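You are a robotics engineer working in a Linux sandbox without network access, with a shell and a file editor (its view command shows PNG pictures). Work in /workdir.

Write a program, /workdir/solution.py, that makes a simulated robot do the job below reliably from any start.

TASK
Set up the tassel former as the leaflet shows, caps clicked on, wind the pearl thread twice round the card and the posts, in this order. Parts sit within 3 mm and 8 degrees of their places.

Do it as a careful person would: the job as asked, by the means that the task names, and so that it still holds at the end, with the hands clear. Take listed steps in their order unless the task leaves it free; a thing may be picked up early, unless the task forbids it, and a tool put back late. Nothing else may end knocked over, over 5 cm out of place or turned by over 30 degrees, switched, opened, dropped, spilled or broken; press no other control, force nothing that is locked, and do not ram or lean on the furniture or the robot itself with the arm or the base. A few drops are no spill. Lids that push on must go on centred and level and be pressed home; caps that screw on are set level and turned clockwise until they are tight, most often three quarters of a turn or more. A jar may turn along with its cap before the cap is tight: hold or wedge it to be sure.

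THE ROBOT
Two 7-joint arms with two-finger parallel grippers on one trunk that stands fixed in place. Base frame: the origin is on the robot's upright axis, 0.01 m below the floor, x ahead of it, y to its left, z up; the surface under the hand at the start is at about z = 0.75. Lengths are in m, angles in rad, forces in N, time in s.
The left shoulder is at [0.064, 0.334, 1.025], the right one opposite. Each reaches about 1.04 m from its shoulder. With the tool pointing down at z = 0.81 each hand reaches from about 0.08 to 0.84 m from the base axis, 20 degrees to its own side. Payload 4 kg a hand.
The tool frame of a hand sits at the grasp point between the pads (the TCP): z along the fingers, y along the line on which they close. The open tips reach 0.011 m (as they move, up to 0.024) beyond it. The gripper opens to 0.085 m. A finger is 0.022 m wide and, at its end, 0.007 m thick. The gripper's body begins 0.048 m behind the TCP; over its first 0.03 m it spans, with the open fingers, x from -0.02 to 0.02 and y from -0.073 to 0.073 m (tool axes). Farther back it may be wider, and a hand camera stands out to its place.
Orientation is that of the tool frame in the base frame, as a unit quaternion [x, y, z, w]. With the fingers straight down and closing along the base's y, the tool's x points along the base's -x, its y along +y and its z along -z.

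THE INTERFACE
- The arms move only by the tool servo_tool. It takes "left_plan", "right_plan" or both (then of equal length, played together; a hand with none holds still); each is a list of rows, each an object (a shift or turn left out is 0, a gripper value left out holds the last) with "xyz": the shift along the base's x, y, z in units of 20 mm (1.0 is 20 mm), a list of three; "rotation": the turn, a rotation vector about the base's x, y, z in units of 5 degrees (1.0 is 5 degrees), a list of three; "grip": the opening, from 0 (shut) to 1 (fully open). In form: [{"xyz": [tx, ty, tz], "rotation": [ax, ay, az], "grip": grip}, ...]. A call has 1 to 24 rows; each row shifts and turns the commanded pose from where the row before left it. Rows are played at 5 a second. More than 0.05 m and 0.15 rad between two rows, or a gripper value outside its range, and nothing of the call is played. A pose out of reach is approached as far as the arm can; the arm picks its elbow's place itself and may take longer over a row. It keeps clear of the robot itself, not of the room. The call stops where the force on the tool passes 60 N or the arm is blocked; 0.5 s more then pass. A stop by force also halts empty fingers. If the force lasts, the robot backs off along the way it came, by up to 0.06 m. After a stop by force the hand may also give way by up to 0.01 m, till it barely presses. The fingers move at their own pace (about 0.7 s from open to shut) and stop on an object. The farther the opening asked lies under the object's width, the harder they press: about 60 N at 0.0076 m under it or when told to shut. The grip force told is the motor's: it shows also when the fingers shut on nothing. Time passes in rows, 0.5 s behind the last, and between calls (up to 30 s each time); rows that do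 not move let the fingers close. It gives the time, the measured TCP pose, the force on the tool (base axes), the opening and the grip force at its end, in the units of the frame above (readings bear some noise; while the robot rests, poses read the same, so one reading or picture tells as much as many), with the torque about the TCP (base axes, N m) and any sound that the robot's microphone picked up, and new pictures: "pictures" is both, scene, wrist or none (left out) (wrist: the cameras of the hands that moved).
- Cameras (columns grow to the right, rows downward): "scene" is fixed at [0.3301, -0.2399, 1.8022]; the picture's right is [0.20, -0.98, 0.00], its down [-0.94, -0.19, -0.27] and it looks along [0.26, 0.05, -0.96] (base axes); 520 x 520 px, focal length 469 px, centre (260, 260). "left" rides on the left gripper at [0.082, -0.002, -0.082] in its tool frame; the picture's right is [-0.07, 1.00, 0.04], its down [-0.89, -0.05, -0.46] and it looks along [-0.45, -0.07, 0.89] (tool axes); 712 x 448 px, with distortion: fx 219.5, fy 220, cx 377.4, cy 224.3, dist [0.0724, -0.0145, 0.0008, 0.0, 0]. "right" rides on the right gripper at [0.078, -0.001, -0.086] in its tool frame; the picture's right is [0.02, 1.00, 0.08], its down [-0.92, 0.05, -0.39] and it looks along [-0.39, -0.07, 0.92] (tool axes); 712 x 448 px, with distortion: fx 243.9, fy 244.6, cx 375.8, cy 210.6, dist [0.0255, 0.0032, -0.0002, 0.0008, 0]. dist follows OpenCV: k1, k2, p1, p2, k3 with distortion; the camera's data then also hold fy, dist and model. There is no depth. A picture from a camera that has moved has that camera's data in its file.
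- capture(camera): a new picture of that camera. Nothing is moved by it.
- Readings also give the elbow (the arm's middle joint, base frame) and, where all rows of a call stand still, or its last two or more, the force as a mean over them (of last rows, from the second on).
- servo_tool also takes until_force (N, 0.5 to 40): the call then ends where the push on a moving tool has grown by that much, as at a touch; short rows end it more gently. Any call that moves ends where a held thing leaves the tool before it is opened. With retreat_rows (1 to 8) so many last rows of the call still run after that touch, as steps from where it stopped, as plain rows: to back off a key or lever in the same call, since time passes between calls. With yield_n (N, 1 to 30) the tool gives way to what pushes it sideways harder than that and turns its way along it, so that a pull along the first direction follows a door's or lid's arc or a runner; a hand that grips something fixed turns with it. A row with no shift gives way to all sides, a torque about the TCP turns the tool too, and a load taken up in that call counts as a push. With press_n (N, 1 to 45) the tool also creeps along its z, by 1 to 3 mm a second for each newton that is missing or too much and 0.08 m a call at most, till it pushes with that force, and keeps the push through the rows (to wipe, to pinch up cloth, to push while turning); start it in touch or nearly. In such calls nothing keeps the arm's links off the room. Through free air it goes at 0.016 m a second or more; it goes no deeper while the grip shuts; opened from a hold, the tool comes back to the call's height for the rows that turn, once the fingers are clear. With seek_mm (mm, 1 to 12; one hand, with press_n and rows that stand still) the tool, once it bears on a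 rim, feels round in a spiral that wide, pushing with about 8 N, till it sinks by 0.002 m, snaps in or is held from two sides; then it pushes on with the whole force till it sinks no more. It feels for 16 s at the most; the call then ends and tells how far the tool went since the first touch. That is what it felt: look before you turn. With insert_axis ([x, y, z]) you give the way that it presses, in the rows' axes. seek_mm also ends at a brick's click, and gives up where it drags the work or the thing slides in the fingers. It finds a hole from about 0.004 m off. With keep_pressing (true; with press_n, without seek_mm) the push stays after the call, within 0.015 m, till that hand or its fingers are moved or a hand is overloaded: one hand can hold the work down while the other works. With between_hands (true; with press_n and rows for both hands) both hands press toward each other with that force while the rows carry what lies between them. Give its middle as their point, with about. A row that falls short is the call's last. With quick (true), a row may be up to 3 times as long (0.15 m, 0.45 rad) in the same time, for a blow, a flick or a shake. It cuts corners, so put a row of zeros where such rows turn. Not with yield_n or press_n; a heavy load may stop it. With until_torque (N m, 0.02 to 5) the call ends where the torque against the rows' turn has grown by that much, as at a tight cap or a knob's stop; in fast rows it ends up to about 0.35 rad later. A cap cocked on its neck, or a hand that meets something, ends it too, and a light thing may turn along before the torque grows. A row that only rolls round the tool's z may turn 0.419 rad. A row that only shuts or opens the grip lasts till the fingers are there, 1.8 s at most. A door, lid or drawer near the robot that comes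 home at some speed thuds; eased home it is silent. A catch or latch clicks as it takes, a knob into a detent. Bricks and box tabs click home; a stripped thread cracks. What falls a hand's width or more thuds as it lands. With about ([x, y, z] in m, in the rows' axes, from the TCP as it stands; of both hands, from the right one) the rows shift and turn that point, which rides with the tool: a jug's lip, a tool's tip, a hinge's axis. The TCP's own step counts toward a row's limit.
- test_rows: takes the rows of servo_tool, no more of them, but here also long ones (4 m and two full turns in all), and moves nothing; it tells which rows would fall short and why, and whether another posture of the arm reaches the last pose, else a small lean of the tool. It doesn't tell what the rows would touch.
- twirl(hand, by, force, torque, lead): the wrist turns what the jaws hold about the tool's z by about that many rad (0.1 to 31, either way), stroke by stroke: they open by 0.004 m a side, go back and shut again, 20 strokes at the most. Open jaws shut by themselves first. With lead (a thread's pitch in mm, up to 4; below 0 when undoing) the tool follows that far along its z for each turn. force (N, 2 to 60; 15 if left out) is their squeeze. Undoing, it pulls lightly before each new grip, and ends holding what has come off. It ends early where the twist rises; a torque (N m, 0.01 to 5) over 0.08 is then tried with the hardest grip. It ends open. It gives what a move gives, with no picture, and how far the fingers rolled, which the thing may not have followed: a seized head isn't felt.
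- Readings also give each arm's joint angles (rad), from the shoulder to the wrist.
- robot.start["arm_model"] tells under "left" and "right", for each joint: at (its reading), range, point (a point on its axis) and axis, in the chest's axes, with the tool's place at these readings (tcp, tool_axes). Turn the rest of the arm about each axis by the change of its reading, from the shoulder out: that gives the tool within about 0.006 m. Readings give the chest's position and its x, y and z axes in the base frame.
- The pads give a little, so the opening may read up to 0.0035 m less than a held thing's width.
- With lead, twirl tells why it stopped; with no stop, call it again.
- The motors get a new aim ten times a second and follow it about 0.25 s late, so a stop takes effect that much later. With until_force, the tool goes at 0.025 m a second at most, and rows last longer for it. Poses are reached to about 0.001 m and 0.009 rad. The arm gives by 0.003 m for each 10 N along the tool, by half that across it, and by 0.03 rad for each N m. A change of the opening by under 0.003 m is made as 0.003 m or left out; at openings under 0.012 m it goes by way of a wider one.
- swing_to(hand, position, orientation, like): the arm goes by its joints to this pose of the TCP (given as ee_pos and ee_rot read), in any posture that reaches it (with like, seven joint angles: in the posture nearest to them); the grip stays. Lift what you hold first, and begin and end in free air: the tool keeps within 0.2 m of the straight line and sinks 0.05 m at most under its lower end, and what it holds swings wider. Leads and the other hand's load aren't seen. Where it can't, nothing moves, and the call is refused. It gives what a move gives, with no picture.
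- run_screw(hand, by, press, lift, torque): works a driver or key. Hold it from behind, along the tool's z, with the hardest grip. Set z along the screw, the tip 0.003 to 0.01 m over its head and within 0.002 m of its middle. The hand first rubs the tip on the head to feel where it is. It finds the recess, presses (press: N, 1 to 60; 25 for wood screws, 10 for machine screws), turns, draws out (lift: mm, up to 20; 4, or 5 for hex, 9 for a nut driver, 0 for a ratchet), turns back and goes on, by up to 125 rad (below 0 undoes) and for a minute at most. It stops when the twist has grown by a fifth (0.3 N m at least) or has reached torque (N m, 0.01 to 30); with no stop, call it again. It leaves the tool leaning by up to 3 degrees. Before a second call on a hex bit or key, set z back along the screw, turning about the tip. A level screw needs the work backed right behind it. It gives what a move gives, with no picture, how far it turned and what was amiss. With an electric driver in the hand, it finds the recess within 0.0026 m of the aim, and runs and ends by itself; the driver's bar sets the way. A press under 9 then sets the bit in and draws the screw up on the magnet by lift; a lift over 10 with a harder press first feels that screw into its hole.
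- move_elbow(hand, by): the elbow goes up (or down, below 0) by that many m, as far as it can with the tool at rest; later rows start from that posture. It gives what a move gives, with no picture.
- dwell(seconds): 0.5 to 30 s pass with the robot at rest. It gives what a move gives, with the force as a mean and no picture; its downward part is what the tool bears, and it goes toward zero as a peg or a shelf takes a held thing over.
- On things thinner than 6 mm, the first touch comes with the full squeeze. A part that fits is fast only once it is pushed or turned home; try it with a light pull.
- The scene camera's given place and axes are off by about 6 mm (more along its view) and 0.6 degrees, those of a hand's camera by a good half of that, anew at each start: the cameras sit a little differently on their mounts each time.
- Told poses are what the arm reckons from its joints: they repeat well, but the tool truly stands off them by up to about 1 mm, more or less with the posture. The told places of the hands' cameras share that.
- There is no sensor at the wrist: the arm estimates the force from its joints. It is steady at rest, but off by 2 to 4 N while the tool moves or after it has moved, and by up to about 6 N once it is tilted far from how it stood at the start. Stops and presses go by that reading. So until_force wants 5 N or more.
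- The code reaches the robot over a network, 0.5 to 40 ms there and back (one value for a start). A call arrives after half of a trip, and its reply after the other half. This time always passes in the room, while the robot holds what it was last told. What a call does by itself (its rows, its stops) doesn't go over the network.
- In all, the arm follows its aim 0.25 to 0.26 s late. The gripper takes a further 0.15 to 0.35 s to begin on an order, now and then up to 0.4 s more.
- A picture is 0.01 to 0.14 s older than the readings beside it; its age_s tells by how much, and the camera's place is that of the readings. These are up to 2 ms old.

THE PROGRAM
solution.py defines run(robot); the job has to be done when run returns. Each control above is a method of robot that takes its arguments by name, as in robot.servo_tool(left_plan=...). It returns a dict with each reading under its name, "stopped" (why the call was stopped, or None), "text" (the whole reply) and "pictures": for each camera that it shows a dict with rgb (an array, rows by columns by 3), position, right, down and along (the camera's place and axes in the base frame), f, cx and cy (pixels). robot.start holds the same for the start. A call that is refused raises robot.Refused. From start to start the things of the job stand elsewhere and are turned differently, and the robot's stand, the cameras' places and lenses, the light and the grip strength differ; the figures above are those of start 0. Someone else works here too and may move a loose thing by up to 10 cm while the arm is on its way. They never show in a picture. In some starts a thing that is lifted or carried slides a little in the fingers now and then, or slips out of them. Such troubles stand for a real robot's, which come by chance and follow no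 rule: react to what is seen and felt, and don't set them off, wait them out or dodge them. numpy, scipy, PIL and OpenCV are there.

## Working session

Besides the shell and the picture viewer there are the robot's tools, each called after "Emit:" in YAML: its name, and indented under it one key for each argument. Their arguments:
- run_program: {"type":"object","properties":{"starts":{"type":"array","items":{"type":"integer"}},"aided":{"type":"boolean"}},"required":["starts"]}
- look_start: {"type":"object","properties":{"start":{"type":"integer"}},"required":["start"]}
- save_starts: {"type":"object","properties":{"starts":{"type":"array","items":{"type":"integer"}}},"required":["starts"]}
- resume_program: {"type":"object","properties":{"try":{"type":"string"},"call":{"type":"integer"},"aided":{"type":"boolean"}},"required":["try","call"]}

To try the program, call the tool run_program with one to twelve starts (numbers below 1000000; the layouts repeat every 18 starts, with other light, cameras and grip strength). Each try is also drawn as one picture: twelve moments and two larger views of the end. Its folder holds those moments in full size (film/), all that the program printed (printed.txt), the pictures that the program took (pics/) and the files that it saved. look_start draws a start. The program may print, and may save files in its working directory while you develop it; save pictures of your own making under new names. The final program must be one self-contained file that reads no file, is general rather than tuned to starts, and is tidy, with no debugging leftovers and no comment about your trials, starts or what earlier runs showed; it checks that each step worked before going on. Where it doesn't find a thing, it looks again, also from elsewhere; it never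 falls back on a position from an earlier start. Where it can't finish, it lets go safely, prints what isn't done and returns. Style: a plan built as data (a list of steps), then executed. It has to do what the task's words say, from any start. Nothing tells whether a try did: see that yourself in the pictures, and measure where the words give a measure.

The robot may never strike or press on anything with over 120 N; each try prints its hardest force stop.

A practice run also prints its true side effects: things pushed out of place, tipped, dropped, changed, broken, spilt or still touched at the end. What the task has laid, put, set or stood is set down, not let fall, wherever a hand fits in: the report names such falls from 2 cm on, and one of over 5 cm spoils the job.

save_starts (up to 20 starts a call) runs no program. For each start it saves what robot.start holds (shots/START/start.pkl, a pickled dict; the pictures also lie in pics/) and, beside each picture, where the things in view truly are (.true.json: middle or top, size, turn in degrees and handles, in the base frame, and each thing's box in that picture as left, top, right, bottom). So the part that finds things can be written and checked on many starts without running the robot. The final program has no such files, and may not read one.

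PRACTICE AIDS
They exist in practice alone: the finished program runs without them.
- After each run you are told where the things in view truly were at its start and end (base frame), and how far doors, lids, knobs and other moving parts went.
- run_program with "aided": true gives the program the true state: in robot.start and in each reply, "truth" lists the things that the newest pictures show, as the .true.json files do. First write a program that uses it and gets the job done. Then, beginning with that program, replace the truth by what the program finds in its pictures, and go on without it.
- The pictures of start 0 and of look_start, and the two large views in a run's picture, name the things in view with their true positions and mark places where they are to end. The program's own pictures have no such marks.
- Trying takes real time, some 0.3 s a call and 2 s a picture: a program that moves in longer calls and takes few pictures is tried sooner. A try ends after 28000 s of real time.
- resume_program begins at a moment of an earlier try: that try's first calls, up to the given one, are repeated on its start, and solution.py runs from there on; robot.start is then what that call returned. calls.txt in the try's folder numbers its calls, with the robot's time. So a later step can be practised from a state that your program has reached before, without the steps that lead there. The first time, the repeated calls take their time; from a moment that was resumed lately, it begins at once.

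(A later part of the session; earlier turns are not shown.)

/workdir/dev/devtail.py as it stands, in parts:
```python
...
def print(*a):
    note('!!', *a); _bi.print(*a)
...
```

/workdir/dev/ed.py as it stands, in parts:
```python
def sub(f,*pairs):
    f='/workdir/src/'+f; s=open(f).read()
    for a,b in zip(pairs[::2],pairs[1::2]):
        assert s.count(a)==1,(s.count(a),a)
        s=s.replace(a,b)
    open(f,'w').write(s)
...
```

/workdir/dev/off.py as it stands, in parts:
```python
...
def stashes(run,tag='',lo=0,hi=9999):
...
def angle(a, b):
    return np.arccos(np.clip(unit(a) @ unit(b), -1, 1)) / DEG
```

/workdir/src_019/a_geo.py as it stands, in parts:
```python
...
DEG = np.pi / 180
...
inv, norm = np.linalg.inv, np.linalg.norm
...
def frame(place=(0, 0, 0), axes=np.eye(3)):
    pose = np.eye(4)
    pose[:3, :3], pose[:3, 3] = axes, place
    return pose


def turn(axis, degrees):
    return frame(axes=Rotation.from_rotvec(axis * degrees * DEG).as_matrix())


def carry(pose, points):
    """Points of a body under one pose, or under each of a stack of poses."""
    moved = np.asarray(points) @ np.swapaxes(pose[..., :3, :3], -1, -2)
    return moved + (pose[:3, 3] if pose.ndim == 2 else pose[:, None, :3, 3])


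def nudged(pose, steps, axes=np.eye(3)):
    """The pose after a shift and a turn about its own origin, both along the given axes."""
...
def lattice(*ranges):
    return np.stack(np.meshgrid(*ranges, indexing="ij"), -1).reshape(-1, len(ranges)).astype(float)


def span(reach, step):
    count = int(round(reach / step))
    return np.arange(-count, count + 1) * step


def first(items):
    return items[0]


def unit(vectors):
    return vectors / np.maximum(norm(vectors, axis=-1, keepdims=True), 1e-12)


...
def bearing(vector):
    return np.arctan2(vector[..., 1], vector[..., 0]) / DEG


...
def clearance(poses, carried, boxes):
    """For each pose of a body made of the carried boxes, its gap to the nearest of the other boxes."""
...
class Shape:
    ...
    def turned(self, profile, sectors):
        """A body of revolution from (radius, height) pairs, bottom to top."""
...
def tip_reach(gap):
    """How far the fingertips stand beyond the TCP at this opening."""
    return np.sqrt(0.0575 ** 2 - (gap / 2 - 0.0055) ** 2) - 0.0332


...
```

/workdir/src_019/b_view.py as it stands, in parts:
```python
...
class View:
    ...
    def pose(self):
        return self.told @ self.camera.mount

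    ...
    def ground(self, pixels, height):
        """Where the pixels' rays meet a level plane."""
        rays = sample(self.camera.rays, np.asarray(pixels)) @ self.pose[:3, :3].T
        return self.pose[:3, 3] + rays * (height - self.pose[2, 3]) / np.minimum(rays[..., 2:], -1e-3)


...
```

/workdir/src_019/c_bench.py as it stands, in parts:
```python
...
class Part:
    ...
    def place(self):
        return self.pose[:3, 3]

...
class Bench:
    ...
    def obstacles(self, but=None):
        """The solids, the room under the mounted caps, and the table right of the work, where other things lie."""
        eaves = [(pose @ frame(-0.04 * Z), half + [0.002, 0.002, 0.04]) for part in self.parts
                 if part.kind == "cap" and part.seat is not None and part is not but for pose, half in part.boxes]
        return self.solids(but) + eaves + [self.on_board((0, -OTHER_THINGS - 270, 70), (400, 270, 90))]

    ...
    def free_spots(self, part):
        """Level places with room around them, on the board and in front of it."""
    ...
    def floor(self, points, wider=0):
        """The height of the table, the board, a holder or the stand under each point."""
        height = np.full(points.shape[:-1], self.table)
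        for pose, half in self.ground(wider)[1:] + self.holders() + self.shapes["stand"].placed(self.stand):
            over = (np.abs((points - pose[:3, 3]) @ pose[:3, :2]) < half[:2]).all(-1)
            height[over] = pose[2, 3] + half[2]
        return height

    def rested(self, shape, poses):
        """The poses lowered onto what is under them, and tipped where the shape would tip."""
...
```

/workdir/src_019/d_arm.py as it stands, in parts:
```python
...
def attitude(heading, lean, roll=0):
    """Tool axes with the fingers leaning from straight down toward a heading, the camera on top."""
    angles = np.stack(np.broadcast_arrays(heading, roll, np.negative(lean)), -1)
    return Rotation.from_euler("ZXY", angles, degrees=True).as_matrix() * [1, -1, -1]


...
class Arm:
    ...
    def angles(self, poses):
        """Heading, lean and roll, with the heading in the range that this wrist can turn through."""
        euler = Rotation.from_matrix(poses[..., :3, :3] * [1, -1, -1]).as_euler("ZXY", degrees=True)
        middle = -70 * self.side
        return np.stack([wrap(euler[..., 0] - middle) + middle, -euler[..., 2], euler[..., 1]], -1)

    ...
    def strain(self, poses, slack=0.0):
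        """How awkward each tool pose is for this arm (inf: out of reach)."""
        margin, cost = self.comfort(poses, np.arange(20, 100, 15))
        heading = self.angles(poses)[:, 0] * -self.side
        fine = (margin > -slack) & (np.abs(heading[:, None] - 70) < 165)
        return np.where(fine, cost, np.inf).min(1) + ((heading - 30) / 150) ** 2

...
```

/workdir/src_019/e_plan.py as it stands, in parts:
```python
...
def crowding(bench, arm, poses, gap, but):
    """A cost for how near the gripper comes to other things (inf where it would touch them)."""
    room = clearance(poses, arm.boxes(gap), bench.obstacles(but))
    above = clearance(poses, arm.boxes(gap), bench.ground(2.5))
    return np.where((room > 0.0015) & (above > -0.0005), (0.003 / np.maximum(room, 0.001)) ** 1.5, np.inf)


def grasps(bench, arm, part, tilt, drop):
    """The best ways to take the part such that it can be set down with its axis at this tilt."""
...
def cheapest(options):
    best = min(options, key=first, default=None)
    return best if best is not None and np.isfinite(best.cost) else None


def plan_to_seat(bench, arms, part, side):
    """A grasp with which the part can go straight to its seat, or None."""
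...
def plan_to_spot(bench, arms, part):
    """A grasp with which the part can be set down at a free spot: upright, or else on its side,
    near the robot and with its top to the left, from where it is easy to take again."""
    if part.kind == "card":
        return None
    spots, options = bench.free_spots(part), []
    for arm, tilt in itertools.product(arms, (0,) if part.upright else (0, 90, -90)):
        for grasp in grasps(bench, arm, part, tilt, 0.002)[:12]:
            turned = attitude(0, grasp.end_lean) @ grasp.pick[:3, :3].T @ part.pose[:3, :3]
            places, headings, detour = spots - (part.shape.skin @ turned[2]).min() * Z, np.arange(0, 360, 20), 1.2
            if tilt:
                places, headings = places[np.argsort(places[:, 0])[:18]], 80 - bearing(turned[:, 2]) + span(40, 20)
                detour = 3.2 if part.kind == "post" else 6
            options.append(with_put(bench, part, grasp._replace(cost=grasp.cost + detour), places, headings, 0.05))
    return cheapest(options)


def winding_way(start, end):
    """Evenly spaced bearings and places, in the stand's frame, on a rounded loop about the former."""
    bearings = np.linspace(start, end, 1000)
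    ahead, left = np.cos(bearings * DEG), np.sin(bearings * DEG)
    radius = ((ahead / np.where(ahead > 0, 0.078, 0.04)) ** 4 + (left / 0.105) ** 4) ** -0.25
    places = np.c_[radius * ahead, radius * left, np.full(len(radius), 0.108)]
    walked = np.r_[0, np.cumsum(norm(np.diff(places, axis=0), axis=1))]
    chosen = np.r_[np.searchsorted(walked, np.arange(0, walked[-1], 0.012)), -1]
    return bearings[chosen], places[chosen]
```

View /workdir/v/a.png

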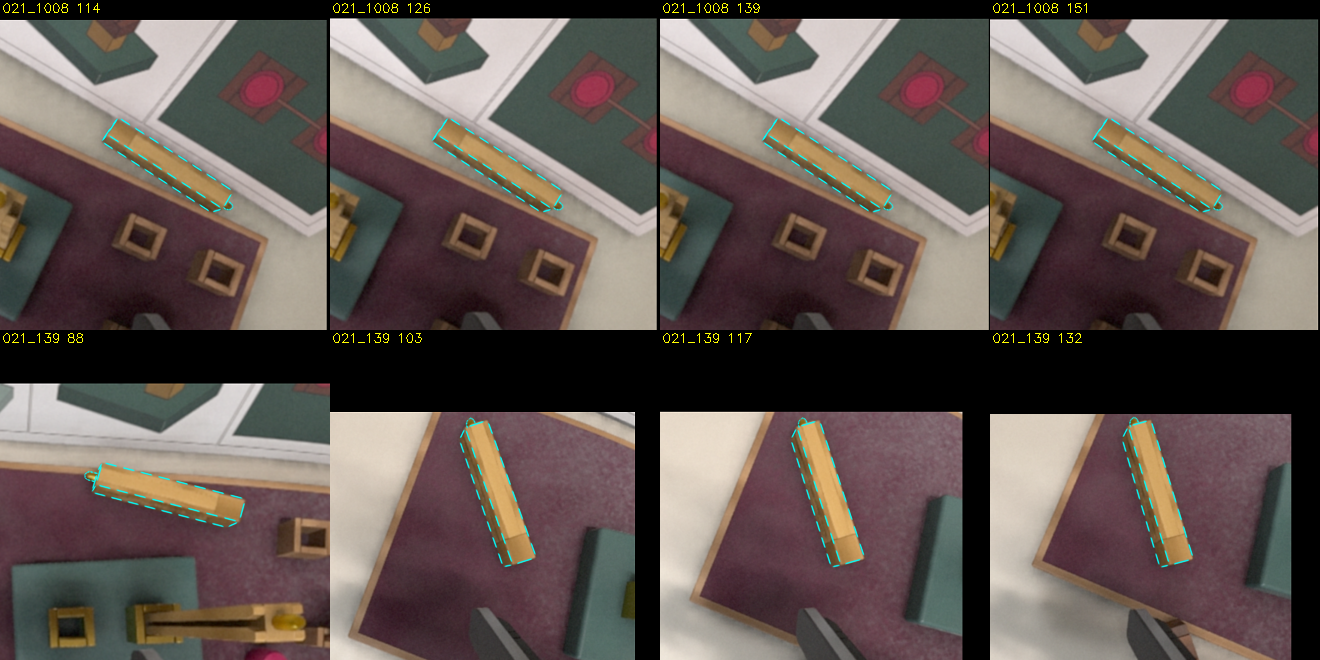

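```bash
cd /workdir/dev; grep -B6 -A4 "card slipped" ../runs/015_start104/log.txt ../runs/015_start36/log.txt | cut -d: -f2- | cut -c1-150 | sed 's/.*log.txt-//' ; cat > t64.py <<'E'
from off import *
for d in sorted(glob.glob('/workdir/runs/021_start*')):
    run=d.split('/')[-1].replace('_start','_')
    for s,job,V,part in stashes(run,'step 1'):
        b=job.bench; L=inv(b.board)@b.leaflet[0][0]@frame([-.163,0,.008])
        print(run,b.board[:2,3],'trench %.0f mm, y %.0f, yaw %.0f'%(L[0,3]*1000-119.5*b.scale,L[1,3]*1000,bearing(L[:3,1])-90),'stand',carry(inv(b.board),b.stand[:3,3])[:2]*1000)
E
python3 t64.py
```

```text
#141 == card in the grooves
#147 inspect card [0.67] <0.3 0.7 -1.3 y-0 t2/2>
#147  plan True right 0.90 [84.0 25.0 2.1] 24.4 15.9 0
#150  over <0.4 0.3 15.5 y0 t2/2> [0.18]
#152  gap 2.2 1.89 [0.47 0.25 -0.48]
 the held thing left the tool
#154 !! card in the grooves: the card slipped out of the fingers
#161  register <-0.1 0.1 -1.3 y-0 t0/0> [0.62 0.63]
#161  SEATED card <2.0 10.2 30.7 y-79 t3/14> [0.10 2.1 1.05] [0.02]
#161  gap [0.05 0.00]
#161 == cap clicked on the right post
--
#164  register <-1.3 0.0 -0.8 y-0 t0/0> [0.65 0.60]
#164  held [0.43 -0.12 9.5] [-0.19 4.6 -0.03] <0.6 -0.4 6.1 y-2 t5/8> [-0.04 0.46]
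#167  register <-1.1 0.5 -0.8 y-0 t0/0> [0.70 0.60]
#167  held [-0.77 -0.30 7.1] [0.13 1.73 0.07] <-0.0 0.3 -1.0 y-2 t2/4> [-0.00 0.56]
#170  register <-1.0 0.2 -0.8 y-0 t0/0> [0.68 0.60]
#170  held [0.16 0.05 0.46] [-0.12 -0.68 -0.04] <0.5 1.0 -1.0 y-2 t0/2> [-0.01 0.69]
#172 !! card in the grooves: the card slipped out of the fingers
#181  register <0.1 -0.3 -0.8 y0 t0/0> [0.68 0.62]
#181  SEATED card <-109.3 -65.4 92.1 y-77 t2/93> [0.62 1.89 8.4] [0.15]
#181  gap [0.30 0.00]
#187 hunt card [0.69 0.28 0.36 0.26 0.14 0.09] <-1.3 -0.0 -2.0 y-1 t94/93>
021_1007 [ 0.68 -0.14] trench 57 mm, y 54, yaw -3 stand [-7.35 -7.75]
021_1008 [ 0.6  -0.25] trench 46 mm, y -42, yaw -7 stand [21.61 -5.17]
021_132 [ 0.66 -0.15] trench 33 mm, y -18, yaw -1 stand [21.89 -0.12]
021_133 [ 0.67 -0.07] trench 60 mm, y 40, yaw 1 stand [  3.19 -17.72]
021_134 [ 0.63 -0.16] trench 59 mm, y 31, yaw 0 stand [-7.46 -2.02]
021_135 [ 0.63 -0.24] trench 36 mm, y -59, yaw -3 stand [-6.8  -8.25]
021_136 [ 0.61 -0.15] trench 45 mm, y -3, yaw -2 stand [ 1.06 18.4 ]
021_137 [ 0.69 -0.11] trench 48 mm, y -17, yaw 5 stand [18.41  6.24]
021_138 [ 0.71 -0.17] trench 45 mm, y -32, yaw 5 stand [  6.08 -21.28]
021_139 [ 0.69 -0.16] trench 22 mm, y -11, yaw 0 stand [-10.45  14.27]
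021_140 [ 0.65 -0.21] trench 36 mm, y -2, yaw -5 stand [17.39 13.88]
021_141 [ 0.68 -0.17] trench 43 mm, y -37, yaw 5 stand [ 10.93 -12.75]
```

```bash
cd /workdir/dev; python3 - <<'E'
from ed import *
sub('e_plan.py','''                places, headings = places[np.argsort(places[:, 0])[:18]], 80 - bearing(turned[:, 2]) + span(40, 20)
''','''                places = places[places[:, 0] < places[:, 0].min() + 0.12]
                headings = 80 - bearing(turned[:, 2]) + span(40, 20)
''','''def winding_way(''','''def ways_out(bench, part):
    """The straight, free slides that bring the part into the open or nearer, the best first."""
    things = bench.obstacles(part) + bench.ground()[1:] * bool(bench.floor(part.place[None])[0] == bench.table)
    found, lengths = [], np.arange(0, 0.3, 0.005)
    for direction in bearing(bench.board[:3, 0]) + np.arange(0, 360, 15):
        shifts = lengths[:, None] * turn(Z, direction)[:3, 0]
        room = clearance(nudged(part.pose, np.c_[shifts, 0 * shifts]), part.shape.boxes, things)
        free = (room > min(room[0], 0.004) - 0.002).cumprod() * (lengths > 0.025)
        aslant = np.sin(2 * (direction - bearing(part.pose[:3, 2])) * DEG) ** 2 * (part.kind == "post")
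        costs = lengths + 4 * np.maximum((part.place + shifts)[:, 0], 0.65) - 20 * np.minimum(room, 0.035) + aslant / 2
        if free.any():
            best = np.where(free, costs, np.inf).argmin()
            found.append((costs[best], shifts[best]))
    return [shift for _, shift in sorted(found, key=first)]


def plan_push(bench, arms, part):
    """An arm, a tool pose and a shift by which the shut fingertips push the part to a better place, or None."""
    choices = lattice(span(90, 30), (10, 22, 35), span(0.006, 0.006), span(0.003, 0.003))
    for shift, arm in itertools.product(ways_out(bench, part), arms):
        along, axes = unit(shift), attitude(bearing(bench.board[:3, 0]) + choices[:, 0], choices[:, 1])
        lowest = part.place + choices[:, 2:] @ [np.cross(Z, along), Z]
        skin = carry(part.pose, part.shape.skin) - part.place
        behind = (skin @ along)[np.abs(skin @ np.cross(Z, along)) < 0.025].min() - 0.025
        poses = np.array([frame(place - tool @ [-0.008, 0, tip_reach(0)], tool) for place, tool in zip(lowest, axes)])
        costs = 100 * np.abs(choices[:, 2:]).sum(1)
        for distance in np.linspace(behind, norm(shift) + behind + 0.02, 12):
            pushing = frame(distance * along) @ poses
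            costs += (arm.strain(pushing) + crowding(bench, arm, pushing, 0, part)) / 12
        if np.isfinite(costs.min()):
            return arm, frame(behind * along) @ poses[costs.argmin()], shift + 0.02 * along
    return None


def winding_way(''')
E
cat > t65.py <<'E'
# Monte Carlo: chains of plans, with pushes, for parts fallen behind / beside the stand
from off import *
kind=sys.argv[1]; N=int(sys.argv[2]); zone=sys.argv[3]; rng=np.random.default_rng(2); tot=[0,0,0]
for run in sys.argv[4:]:
  for s,job,V,part in list(stashes(run,'plan '+kind))[-1:]:
    b=job.bench; res=[]; bad=[]; t0=time.time()
    plan=(lambda: cheapest(grasps(b,job.right,part,0,0))) if kind=='bead' else (lambda: plan_to_seat(b,job.arms,part,1))
    for _ in range(3000):
        if len(res)>=N: break
        loc=np.r_[rng.uniform(125,185),rng.uniform(-230,150),0] if zone=='trench' else np.r_[rng.uniform(-80,115),rng.uniform(-230,110),0]
        be=rng.uniform(0,360); tilt=rng.choice(dict(cap=[0,90,90,160,180],collar=[90,0,0]).get(kind,[90]))
        part.pose=b.rested(part.shape,(frame(carry(b.board,loc*b.k))@turn(Z,be)@turn(Y,tilt)@turn(Z,90*(rng.random()<.3)))[None])[0]; part.misses=0
        if clearance(part.pose[None],part.shape.boxes,[x for q in b.parts if q is not part for x in q.boxes]+b.leaflet)[0]<0: continue
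        first_=np.r_[loc[:2],be,angle(part.pose[:3,2],Z)].astype(int).tolist(); chain=[]
        for laid in range(6):
            g=direct=plan()
            if not direct or not (laid or part.upright): g=cheapest(filter(None,[direct,plan_to_spot(b,job.arms,part)]))
            if g is None:
                p=plan_push(b,job.arms,part)
                if not p: chain.append('X'); break
                sh=p[2]-.02*unit(p[2]); chain.append('P%.0f@%.0f'%(norm(sh)*100,bearing(sh)))
                part.pose=b.rested(part.shape,(frame(sh)@part.pose)[None])[0]; continue
            chain.append('%s%.0f'%(g.arm.name[0],g.cost))
            if g is direct: break
            part.pose=b.rested(part.shape,(g.put@inv(g.pick)@part.pose)[None])[0] if kind!='post' else g.put@inv(g.pick)@part.pose
            if kind=='bead': part.pose=b.rested(part.shape,(frame(part.place)@turn(Z,70)@turn(Y,90))[None])[0]
        else: chain.append('X')
        res.append('-'.join(chain)); tot[2 if 'X' in chain else 1 if 'P' in res[-1] else 0]+=1
        if 'X' in chain: bad.append((first_,res[-1]))
    print(run,b.stand[:2,3],'%.0fs'%(time.time()-t0),' '.join(r for r in res if 'X' not in r),'\n  BAD',bad,flush=True)
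print(kind,zone,'plain/push/fail',tot)
E
R="021_134 021_138 021_140"; ( (python3 t65.py post 8 trench $R; python3 t65.py collar 8 trench $R) > /tmp/o1.txt 2>&1 &) ; python3 t65.py bead 8 trench $R;  python3 t65.py cap 8 trench $R; sleep 5; cat /tmp/o1.txt
```

```text
021_134 [ 0.63 -0.16] 7s r2 r3 r1 r1 r1 r1 r2 r3 
  BAD []
021_138 [ 0.72 -0.19] 9s r3 r1 P20@84-l3-r1 P17@-96-r1 P16@-96-r1 r1 r1 r2 
  BAD []
021_140 [ 0.67 -0.2 ] 18s P15@-96-r1 P19@84-l3-r1 P15@-111-r3 P7@84-r2 r1 P14@84-l4-r1 r2 
  BAD [([183, -213, 317, 89], 'X')]
bead trench plain/push/fail [15, 8, 1]
021_134 [ 0.63 -0.16] 17s l11-r4-r1 r10-r4-r1 r7-l4-r1 r5-r1 r9-r4-r1 r8-r4-r1 l4-r1 r12-r4-r1 
  BAD []
021_138 [ 0.72 -0.19] 15s P12@-96-r9-r4-r1 r9-r4-r1 r8-r4-r1 r2 r2 P21@-96-r5-r1 l9-r5-r1 r8-r4-r1 
  BAD []
021_140 [ 0.67 -0.2 ] 17s r9-r4-r1 P24@84-l9-r5-r1 r2 P23@84-l8-r4-r1 r8-r4-r1 P3@84-r12-r4-r1 r2 P23@84-l8-r4-r1 
  BAD []
cap trench plain/push/fail [18, 6, 0]
021_134 [ 0.63 -0.16] 11s r6-l5 P14@-88-P13@-178-r4 P12@-88-P13@-178-r6-r4 r5-l3 r5-l3 r3 r5-l3 r5 
  BAD []
021_138 [ 0.72 -0.19] 22s r6-l3 P4@-81-P3@-81-P30@-96-P18@174-r5 r6-r3 P12@-96-P17@174-r5-r3 P30@-96-P8@-171-r4 r6-l3 
  BAD [([138, -205, 60, 89], 'P14@-111-P13@174-P3@159-P3@-21-P3@159-P3@-21-X'), ([144, -161, 265, 89], 'P16@-96-P3@174-P3@-6-P3@174-P3@-6-P3@174-X')]
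021_140 [ 0.67 -0.2 ] 12s P26@84-r4 P22@-96-r6-l5 P29@84-P15@174-l5 r5-l3 P29@84-l6-l3 r6-r3 r4 
  BAD [([125, 114, 85, 91], 'P21@84-P12@174-P3@84-P3@-96-P3@84-P3@-96-X')]
post trench plain/push/fail [12, 9, 3]
021_134 [ 0.63 -0.16] 4s r3 r6-l2 r3 r3 r4-r1 r5-r1 r5-r1 r2 
  BAD []
021_138 [ 0.72 -0.19] 7s r3 r7-r4-r1 r6-l4 r8-l4-l2 P22@-96-r5-l4 r1 r3-l2 r5-r1 
  BAD []
021_140 [ 0.67 -0.2 ] 8s r1 r4-r1 r7-l4-r1 r8-l3-r1 r1 P18@-96-r2 r7-l4-r1 P22@-96-r9-r4-l2 
  BAD []
collar trench plain/push/fail [21, 3, 0]
```

```bash
cd /workdir/dev; cat > t66.py <<'E'
from off import *
for run,loc,be in (('021_138',(-20,-330),265),('021_140',(0,335),85),('021_139',(20,150),40)):
  for s,job,V,part in list(stashes(run,'plan post'))[-1:]:
    b=job.bench
    part.pose=b.rested(part.shape,(frame(carry(b.board,np.r_[loc,0]*b.k))@turn(Z,be)@turn(Y,90))[None])[0]
    print(run,part.place,[[len(grasps(b,a,part,t,.002)) for a in job.arms] for t in (0,90,-90)],plan_to_spot(b,job.arms,part) is not None)
    print(b.free_spots(part)[:,:2].T, [(p.kind,p.place[:2].round(2).tolist()) for p in b.parts])
    for a in job.arms: print([ (a.angles(g.pick).round().tolist(),round(g.cost,1)) for t in (90,-90) for g in grasps(b,a,part,t,.002)[:12:4]])
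E
python3 t66.py
```

```text
021_138 [ 0.66 -0.49  0.74] [[0, 0], [24, 0], [0, 0]] True
[[ 0.52  0.53  0.53  0.53  0.55  0.55  0.56  0.56  0.48  0.49  0.49  0.49  0.5   0.5   0.51  0.51  0.51  0.52  0.52  0.67  0.67  0.7   0.7   0.73  0.73  0.76  0.76  0.79  0.79]
 [-0.34 -0.3  -0.26 -0.23 -0.07 -0.03  0.01  0.05 -0.34 -0.3  -0.26 -0.22 -0.18 -0.14 -0.1  -0.07 -0.03  0.01  0.05 -0.02  0.01 -0.03  0.   -0.03  0.   -0.03 -0.   -0.03 -0.01]] [('card', [0.69, -0.33]), ('cap', [0.75, -0.42]), ('cap', [0.63, -0.33]), ('collar', [0.66, 0.12]), ('collar', [0.62, -0.15]), ('bead', [0.9, 0.39]), ('post', [0.72, -0.22]), ('post', [0.66, -0.49])]
[([85.0, -0.0, 0.0], np.float64(1.9)), ([85.0, 15.0, 0.0], np.float64(2.1)), ([85.0, 20.0, 0.0], np.float64(2.2))]
[]
021_140 [0.68 0.1  0.75] [[0, 24], [0, 24], [24, 24]] True
[[ 0.47  0.47  0.48  0.48  0.43  0.43  0.43  0.44  0.44  0.46  0.47  0.67  0.69  0.72]
 [-0.35 -0.31 -0.27 -0.23 -0.38 -0.34 -0.31 -0.27 -0.23 -0.04 -0.   -0.05 -0.06 -0.06]] [('card', [0.63, -0.37]), ('cap', [0.53, -0.46]), ('cap', [0.51, -0.15]), ('collar', [0.58, 0.08]), ('collar', [0.56, -0.01]), ('bead', [0.63, 0.15]), ('post', [0.67, -0.23]), ('post', [0.68, 0.1])]
[([85.0, 30.0, 0.0], np.float64(0.9)), ([85.0, 25.0, -0.0], np.float64(1.4)), ([85.0, 30.0, 0.0], np.float64(1.6))]
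[([-95.0, 30.0, 0.0], np.float64(1.0)), ([-95.0, 30.0, 0.0], np.float64(1.3)), ([-95.0, 30.0, 0.0], np.float64(1.5)), ([85.0, 25.0, -0.0], np.float64(1.7)), ([85.0, 10.0, 0.0], np.float64(2.0)), ([85.0, 15.0, 0.0], np.float64(2.2))]
021_139 [ 0.7  -0.01  0.76] [[0, 0], [24, 24], [24, 24]] True
[[ 0.48  0.48  0.48  0.48  0.48  0.47  0.62  0.65  0.68  0.71  0.74]
 [-0.28 -0.24 -0.21 -0.17 -0.13  0.03  0.    0.    0.01  0.01  0.01]] [('card', [0.69, -0.32]), ('cap', [0.66, -0.27]), ('cap', [0.56, -0.31]), ('collar', [0.55, -0.05]), ('collar', [0.59, -0.2]), ('bead', [0.66, 0.28]), ('post', [0.68, -0.17]), ('post', [0.7, -0.01])]
[([220.0, -25.0, 0.0], np.float64(5.4)), ([220.0, -25.0, 0.0], np.float64(5.7)), ([220.0, -25.0, 0.0], np.float64(5.9)), ([40.0, 30.0, 0.0], np.float64(0.8)), ([40.0, 15.0, 0.0], np.float64(1.2)), ([40.0, 30.0, 0.0], np.float64(1.3))]
[([-140.0, -15.0, 0.0], np.float64(3.5)), ([-140.0, -10.0, 0.0], np.float64(3.7)), ([-140.0, -5.0, 0.0], np.float64(3.9)), ([40.0, 30.0, 0.0], np.float64(1.0)), ([40.0, 40.0, 0.0], np.float64(1.3)), ([40.0, 35.0, 0.0], np.float64(1.5))]
```

```bash
cd /workdir; wc -l src/*.py; cat src/e_plan.py
```

```text
  269 src/a_geo.py
  297 src/b_view.py
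  278 src/c_bench.py
  214 src/d_arm.py
  207 src/e_plan.py
  592 src/f_job.py
 1857 total


# ---------------------------------------------------------------- choosing a grasp

class Handling(NamedTuple):
    """How a kind of part is held and put in its place; lengths in mm."""
    widths: dict        # turn of the closing line from the part's y: (width, cost)
    grip_height: float  # of the gripped point, along the part's z
    offset: float       # how far that point may lie off the pads' middle line
    bite: tuple         # how far it lies inside the pads: at least, and at best
    lean: float         # of the fingers, at best
    seat: float = 0     # height of the part's middle over the stand's foot
    entry: float = 0    # height over the seat at which it meets what guides it
    hover: float = 0    # height over the seat at which it is lined up


def all_round(width):
    return {spin: (width, 0) for spin in range(0, 360, 15)}


HANDLING = {
    "post": Handling({0: (18, 0), 180: (18, 0), 90: (14, 0.8), 270: (14, 0.8)}, 39, 8, (2, 12), 30, 72, 20, 40),
    "collar": Handling({0: (37.2, 0), 180: (37.2, 0), 90: (33.2, 1), 270: (33.2, 1)}, 0, 4, (-2, 3), 33, 42, 92, 106),
    "card": Handling({90: (2, 0), 270: (2, 0)}, 36, 0, (11, 11), 22, 88, 80, 92),
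    "cap": Handling(all_round(24), -2.5, 8, (2.4, 6), 18, 137, 9, 16),
    "bead": Handling(all_round(18), 0, 7, (2.5, 5), 20),
}
ROUND = ("cap", "bead")
TWO_SIDED = ("collar", "card")


class Grasp(NamedTuple):
    cost: float
    arm: Arm
    pick: np.ndarray        # the tool pose that takes the part
    width: float
    opening: float
    spin: float             # turn of the closing line from the part's y
    end_lean: float         # the lean at which the part lies as wanted
    put: np.ndarray = None  # the tool pose that sets it down
    short: float = 0        # the last bit of the way, which it slides by itself where the fingers do not fit


def seat_pose(bench, kind, side):
    return bench.stand @ frame(np.array([0, side * SOCKET_Y, HANDLING[kind].seat]) * bench.k)


def take_pose(bench, part, point, axes, width, end_lean, drop):
    """The tool pose with these axes that holds the point deepest while the fingertips clear the
    surface, here and (but for the drop allowed) where it is set down; and that depth in mm."""
    handling = HANDLING[part.kind]
    bites = lattice(span(handling.offset, 1), [0], np.arange(handling.bite[0], handling.bite[1] + 0.1, 0.4))
    tips = (bites * [-1, 0, 1] * MM)[:, None] + CORNERS[::2] * [0.0105, width / 2 + 0.008, 0]
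    here = point + tips @ axes.T
    spare = (4 if part.kind == "bead" else 1.2 + 2.5 * (part.misses % 2) * (part.kind == "collar")) * MM
    end_axes = attitude(0, end_lean)
    underside = ((carry(part.pose, part.shape.skin) - point) @ axes @ end_axes[2]).min()
    fine = ((here[..., 2] > bench.floor(here, 2.5) + spare) & (tips @ end_axes[2] > underside - drop)).all(1)
    depth = np.minimum(bites[:, 2], 12 - np.abs(bites[:, 0]) * 1.15)
    best = np.where(fine, depth - 0.1 * np.abs(bites[:, 0]), -np.inf).argmax()
    if not fine[best] or depth[best] < handling.bite[0]:
        return None, 0
    return frame(point - axes @ (bites[best] * [1, 0, -1] * MM + tip_reach(width) * Z), axes), depth[best]


def crowding(bench, arm, poses, gap, but):
    """A cost for how near the gripper comes to other things (inf where it would touch them)."""
    room = clearance(poses, arm.boxes(gap), bench.obstacles(but))
    above = clearance(poses, arm.boxes(gap), bench.ground(2.5))
    return np.where((room > 0.0015) & (above > -0.0005), (0.003 / np.maximum(room, 0.001)) ** 1.5, np.inf)


def grasps(bench, arm, part, tilt, drop):
    """The best ways to take the part such that it can be set down with its axis at this tilt."""
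    handling, axes, found = HANDLING[part.kind], part.pose[:3, :3], []
    if part.kind == "bead":
        axes = turn(Z, bearing(axes[:, 2]))[:3, :3]
    elif part.kind == "cap":
        level = unit(np.cross(Z + 1e-4 * X, axes[:, 2]))
        axes = np.c_[np.cross(level, axes[:, 2]), level, axes[:, 2]]
    chance = np.random.default_rng(part.misses)
    lowered = range(0, 90, 20) if part.kind == "post" and not part.upright else [0]
    for (spin, (width, cost)), lower in itertools.product(handling.widths.items(), lowered):
        line, width = axes @ turn(Z, spin)[:3, 1], width * bench.k
        point = carry(part.pose, (handling.grip_height - lower) * bench.k * Z)
        if abs(line[2]) > 0.55:
            continue
        cost += lower / 60 + 2 * line[2] ** 2 + 2 * np.sin(spin * DEG) ** 2 * (part.kind == "bead")
        for lean in range(-25, 76, 5):
            tool = attitude(bearing(line) - 90, lean, np.arcsin(line[2]) / DEG)
            axis = axes[:, 2] @ tool
            upright = np.arctan2(axis[0], -axis[2]) / DEG
            end_lean = wrap(upright + tilt - 20, 180 if part.kind in TWO_SIDED else 360) + 20
            if not -50 < end_lean < 80:
                continue
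            pick, depth = take_pose(bench, part, point, tool, width, end_lean, drop)
            if pick is not None:
                total = (cost + abs(end_lean - handling.lean) / 35 + ((lean - 25) / 60) ** 2
                         + (handling.bite[1] - depth) / (1 + np.ptp(handling.bite))
                         + 0.3 * min(part.misses, 3) * chance.random())
                found += [Grasp(total + dearer, arm, pick, width, width + more, spin, end_lean)
                          for more, dearer in ((0.014, 0), (0.007, 0.5))]
    if not found:
        return []
    picks, openings = np.array([grasp.pick for grasp in found]), np.array([grasp.opening for grasp in found])
    costs = np.array([grasp.cost for grasp in found]) + arm.strain(picks) / 2 + arm.strain(raised(picks, 0.05)) / 2
    for opening in np.unique(openings[np.isfinite(costs)]):
        chosen = (openings == opening) & np.isfinite(costs)
        costs[chosen] += crowding(bench, arm, picks[chosen], opening, part)
    return [found[i]._replace(cost=costs[i]) for i in np.argsort(costs)[:24] if np.isfinite(costs[i])]


def with_put(bench, part, grasp, places, headings, hover):
    """The grasp with the best of the tool poses that bring the part's middle to one of the places."""
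    arm, hold = grasp.arm, inv(grasp.pick) @ part.pose
    puts = np.array([frame(place - axes @ hold[:3, 3], axes) for place in places
                     for axes in attitude(np.asarray(headings), grasp.end_lean)])
    over = arm.eased(raised(puts, hover), hold, part)
    costs = (arm.strain(puts) + arm.strain(over)) / 2 + 30 * norm((over - puts)[:, :3, 2], axis=1)
    costs += norm(puts[:, :3, 3] - part.place, axis=1)
    chosen = np.argsort(costs)[:30]
    costs = costs[chosen] + crowding(bench, arm, raised(puts[chosen], 0.002), grasp.width + 0.006, part)
    return grasp._replace(cost=grasp.cost + costs.min(), put=puts[chosen[costs.argmin()]])


def cheapest(options):
    best = min(options, key=first, default=None)
    return best if best is not None and np.isfinite(best.cost) else None


def plan_to_seat(bench, arms, part, side):
    """A grasp with which the part can go straight to its seat, or None."""
    seat, hover = seat_pose(bench, part.kind, side), HANDLING[part.kind].hover * bench.k
    choices = [grasp._replace(cost=grasp.cost + 0.25 * arm.side) for arm in arms
               for grasp in grasps(bench, arm, part, 0, -0.0005) if part.kind == "post" or 0 <= grasp.end_lean < 61]
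    for short in (0, 0.005, 0.01, 0.015) if part.kind == "card" else (0,):
        options = []
        for grasp in choices:
            turns = np.arange(0, 360, 15) if part.kind in ROUND else np.array([0, 180]) + grasp.spin
            options.append(with_put(bench, part, grasp._replace(short=short), [seat[:3, 3] + short * Z],
                                    bearing(seat[:3, 0]) + turns, hover + 0.003 - short))
        if cheapest(options):
            return cheapest(options)
    return None


def plan_to_spot(bench, arms, part):
    """A grasp with which the part can be set down at a free spot: upright, or else on its side,
    near the robot and with its top to the left, from where it is easy to take again."""
    if part.kind == "card":
        return None
    spots, options = bench.free_spots(part), []
    for arm, tilt in itertools.product(arms, (0,) if part.upright else (0, 90, -90)):
        for grasp in grasps(bench, arm, part, tilt, 0.002)[:12]:
            turned = attitude(0, grasp.end_lean) @ grasp.pick[:3, :3].T @ part.pose[:3, :3]
            places, headings, detour = spots - (part.shape.skin @ turned[2]).min() * Z, np.arange(0, 360, 20), 1.2
            if tilt:
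                places = places[places[:, 0] < places[:, 0].min() + 0.12]
                headings = 80 - bearing(turned[:, 2]) + span(40, 20)
                detour = 3.2 if part.kind == "post" else 6
            options.append(with_put(bench, part, grasp._replace(cost=grasp.cost + detour), places, headings, 0.05))
    return cheapest(options)


def ways_out(bench, part):
    """The straight, free slides that bring the part into the open or nearer, the best first."""
    things = bench.obstacles(part) + bench.ground()[1:] * bool(bench.floor(part.place[None])[0] == bench.table)
    found, lengths = [], np.arange(0, 0.3, 0.005)
    for direction in bearing(bench.board[:3, 0]) + np.arange(0, 360, 15):
        shifts = lengths[:, None] * turn(Z, direction)[:3, 0]
        room = clearance(nudged(part.pose, np.c_[shifts, 0 * shifts]), part.shape.boxes, things)
        free = (room > min(room[0], 0.004) - 0.002).cumprod() * (lengths > 0.025)
        aslant = np.sin(2 * (direction - bearing(part.pose[:3, 2])) * DEG) ** 2 * (part.kind == "post")
        costs = lengths + 4 * np.maximum((part.place + shifts)[:, 0], 0.65) - 20 * np.minimum(room, 0.035) + aslant / 2
        if free.any():
            best = np.where(free, costs, np.inf).argmin()
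            found.append((costs[best], shifts[best]))
    return [shift for _, shift in sorted(found, key=first)]


def plan_push(bench, arms, part):
    """An arm, a tool pose and a shift by which the shut fingertips push the part to a better place, or None."""
    choices = lattice(span(90, 30), (10, 22, 35), span(0.006, 0.006), span(0.003, 0.003))
    for shift, arm in itertools.product(ways_out(bench, part), arms):
        along, axes = unit(shift), attitude(bearing(bench.board[:3, 0]) + choices[:, 0], choices[:, 1])
        lowest = part.place + choices[:, 2:] @ [np.cross(Z, along), Z]
        skin = carry(part.pose, part.shape.skin) - part.place
        behind = (skin @ along)[np.abs(skin @ np.cross(Z, along)) < 0.025].min() - 0.025
        poses = np.array([frame(place - tool @ [-0.008, 0, tip_reach(0)], tool) for place, tool in zip(lowest, axes)])
        costs = 100 * np.abs(choices[:, 2:]).sum(1)
        for distance in np.linspace(behind, norm(shift) + behind + 0.02, 12):
            pushing = frame(distance * along) @ poses
            costs += (arm.strain(pushing) + crowding(bench, arm, pushing, 0, part)) / 12
        if np.isfinite(costs.min()):
            return arm, frame(behind * along) @ poses[costs.argmin()], shift + 0.02 * along
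    return None


def winding_way(start, end):
    """Evenly spaced bearings and places, in the stand's frame, on a rounded loop about the former."""
    bearings = np.linspace(start, end, 1000)
    ahead, left = np.cos(bearings * DEG), np.sin(bearings * DEG)
    radius = ((ahead / np.where(ahead > 0, 0.078, 0.04)) ** 4 + (left / 0.105) ** 4) ** -0.25
    places = np.c_[radius * ahead, radius * left, np.full(len(radius), 0.108)]
    walked = np.r_[0, np.cumsum(norm(np.diff(places, axis=0), axis=1))]
    chosen = np.r_[np.searchsorted(walked, np.arange(0, walked[-1], 0.012)), -1]
    return bearings[chosen], places[chosen]
```

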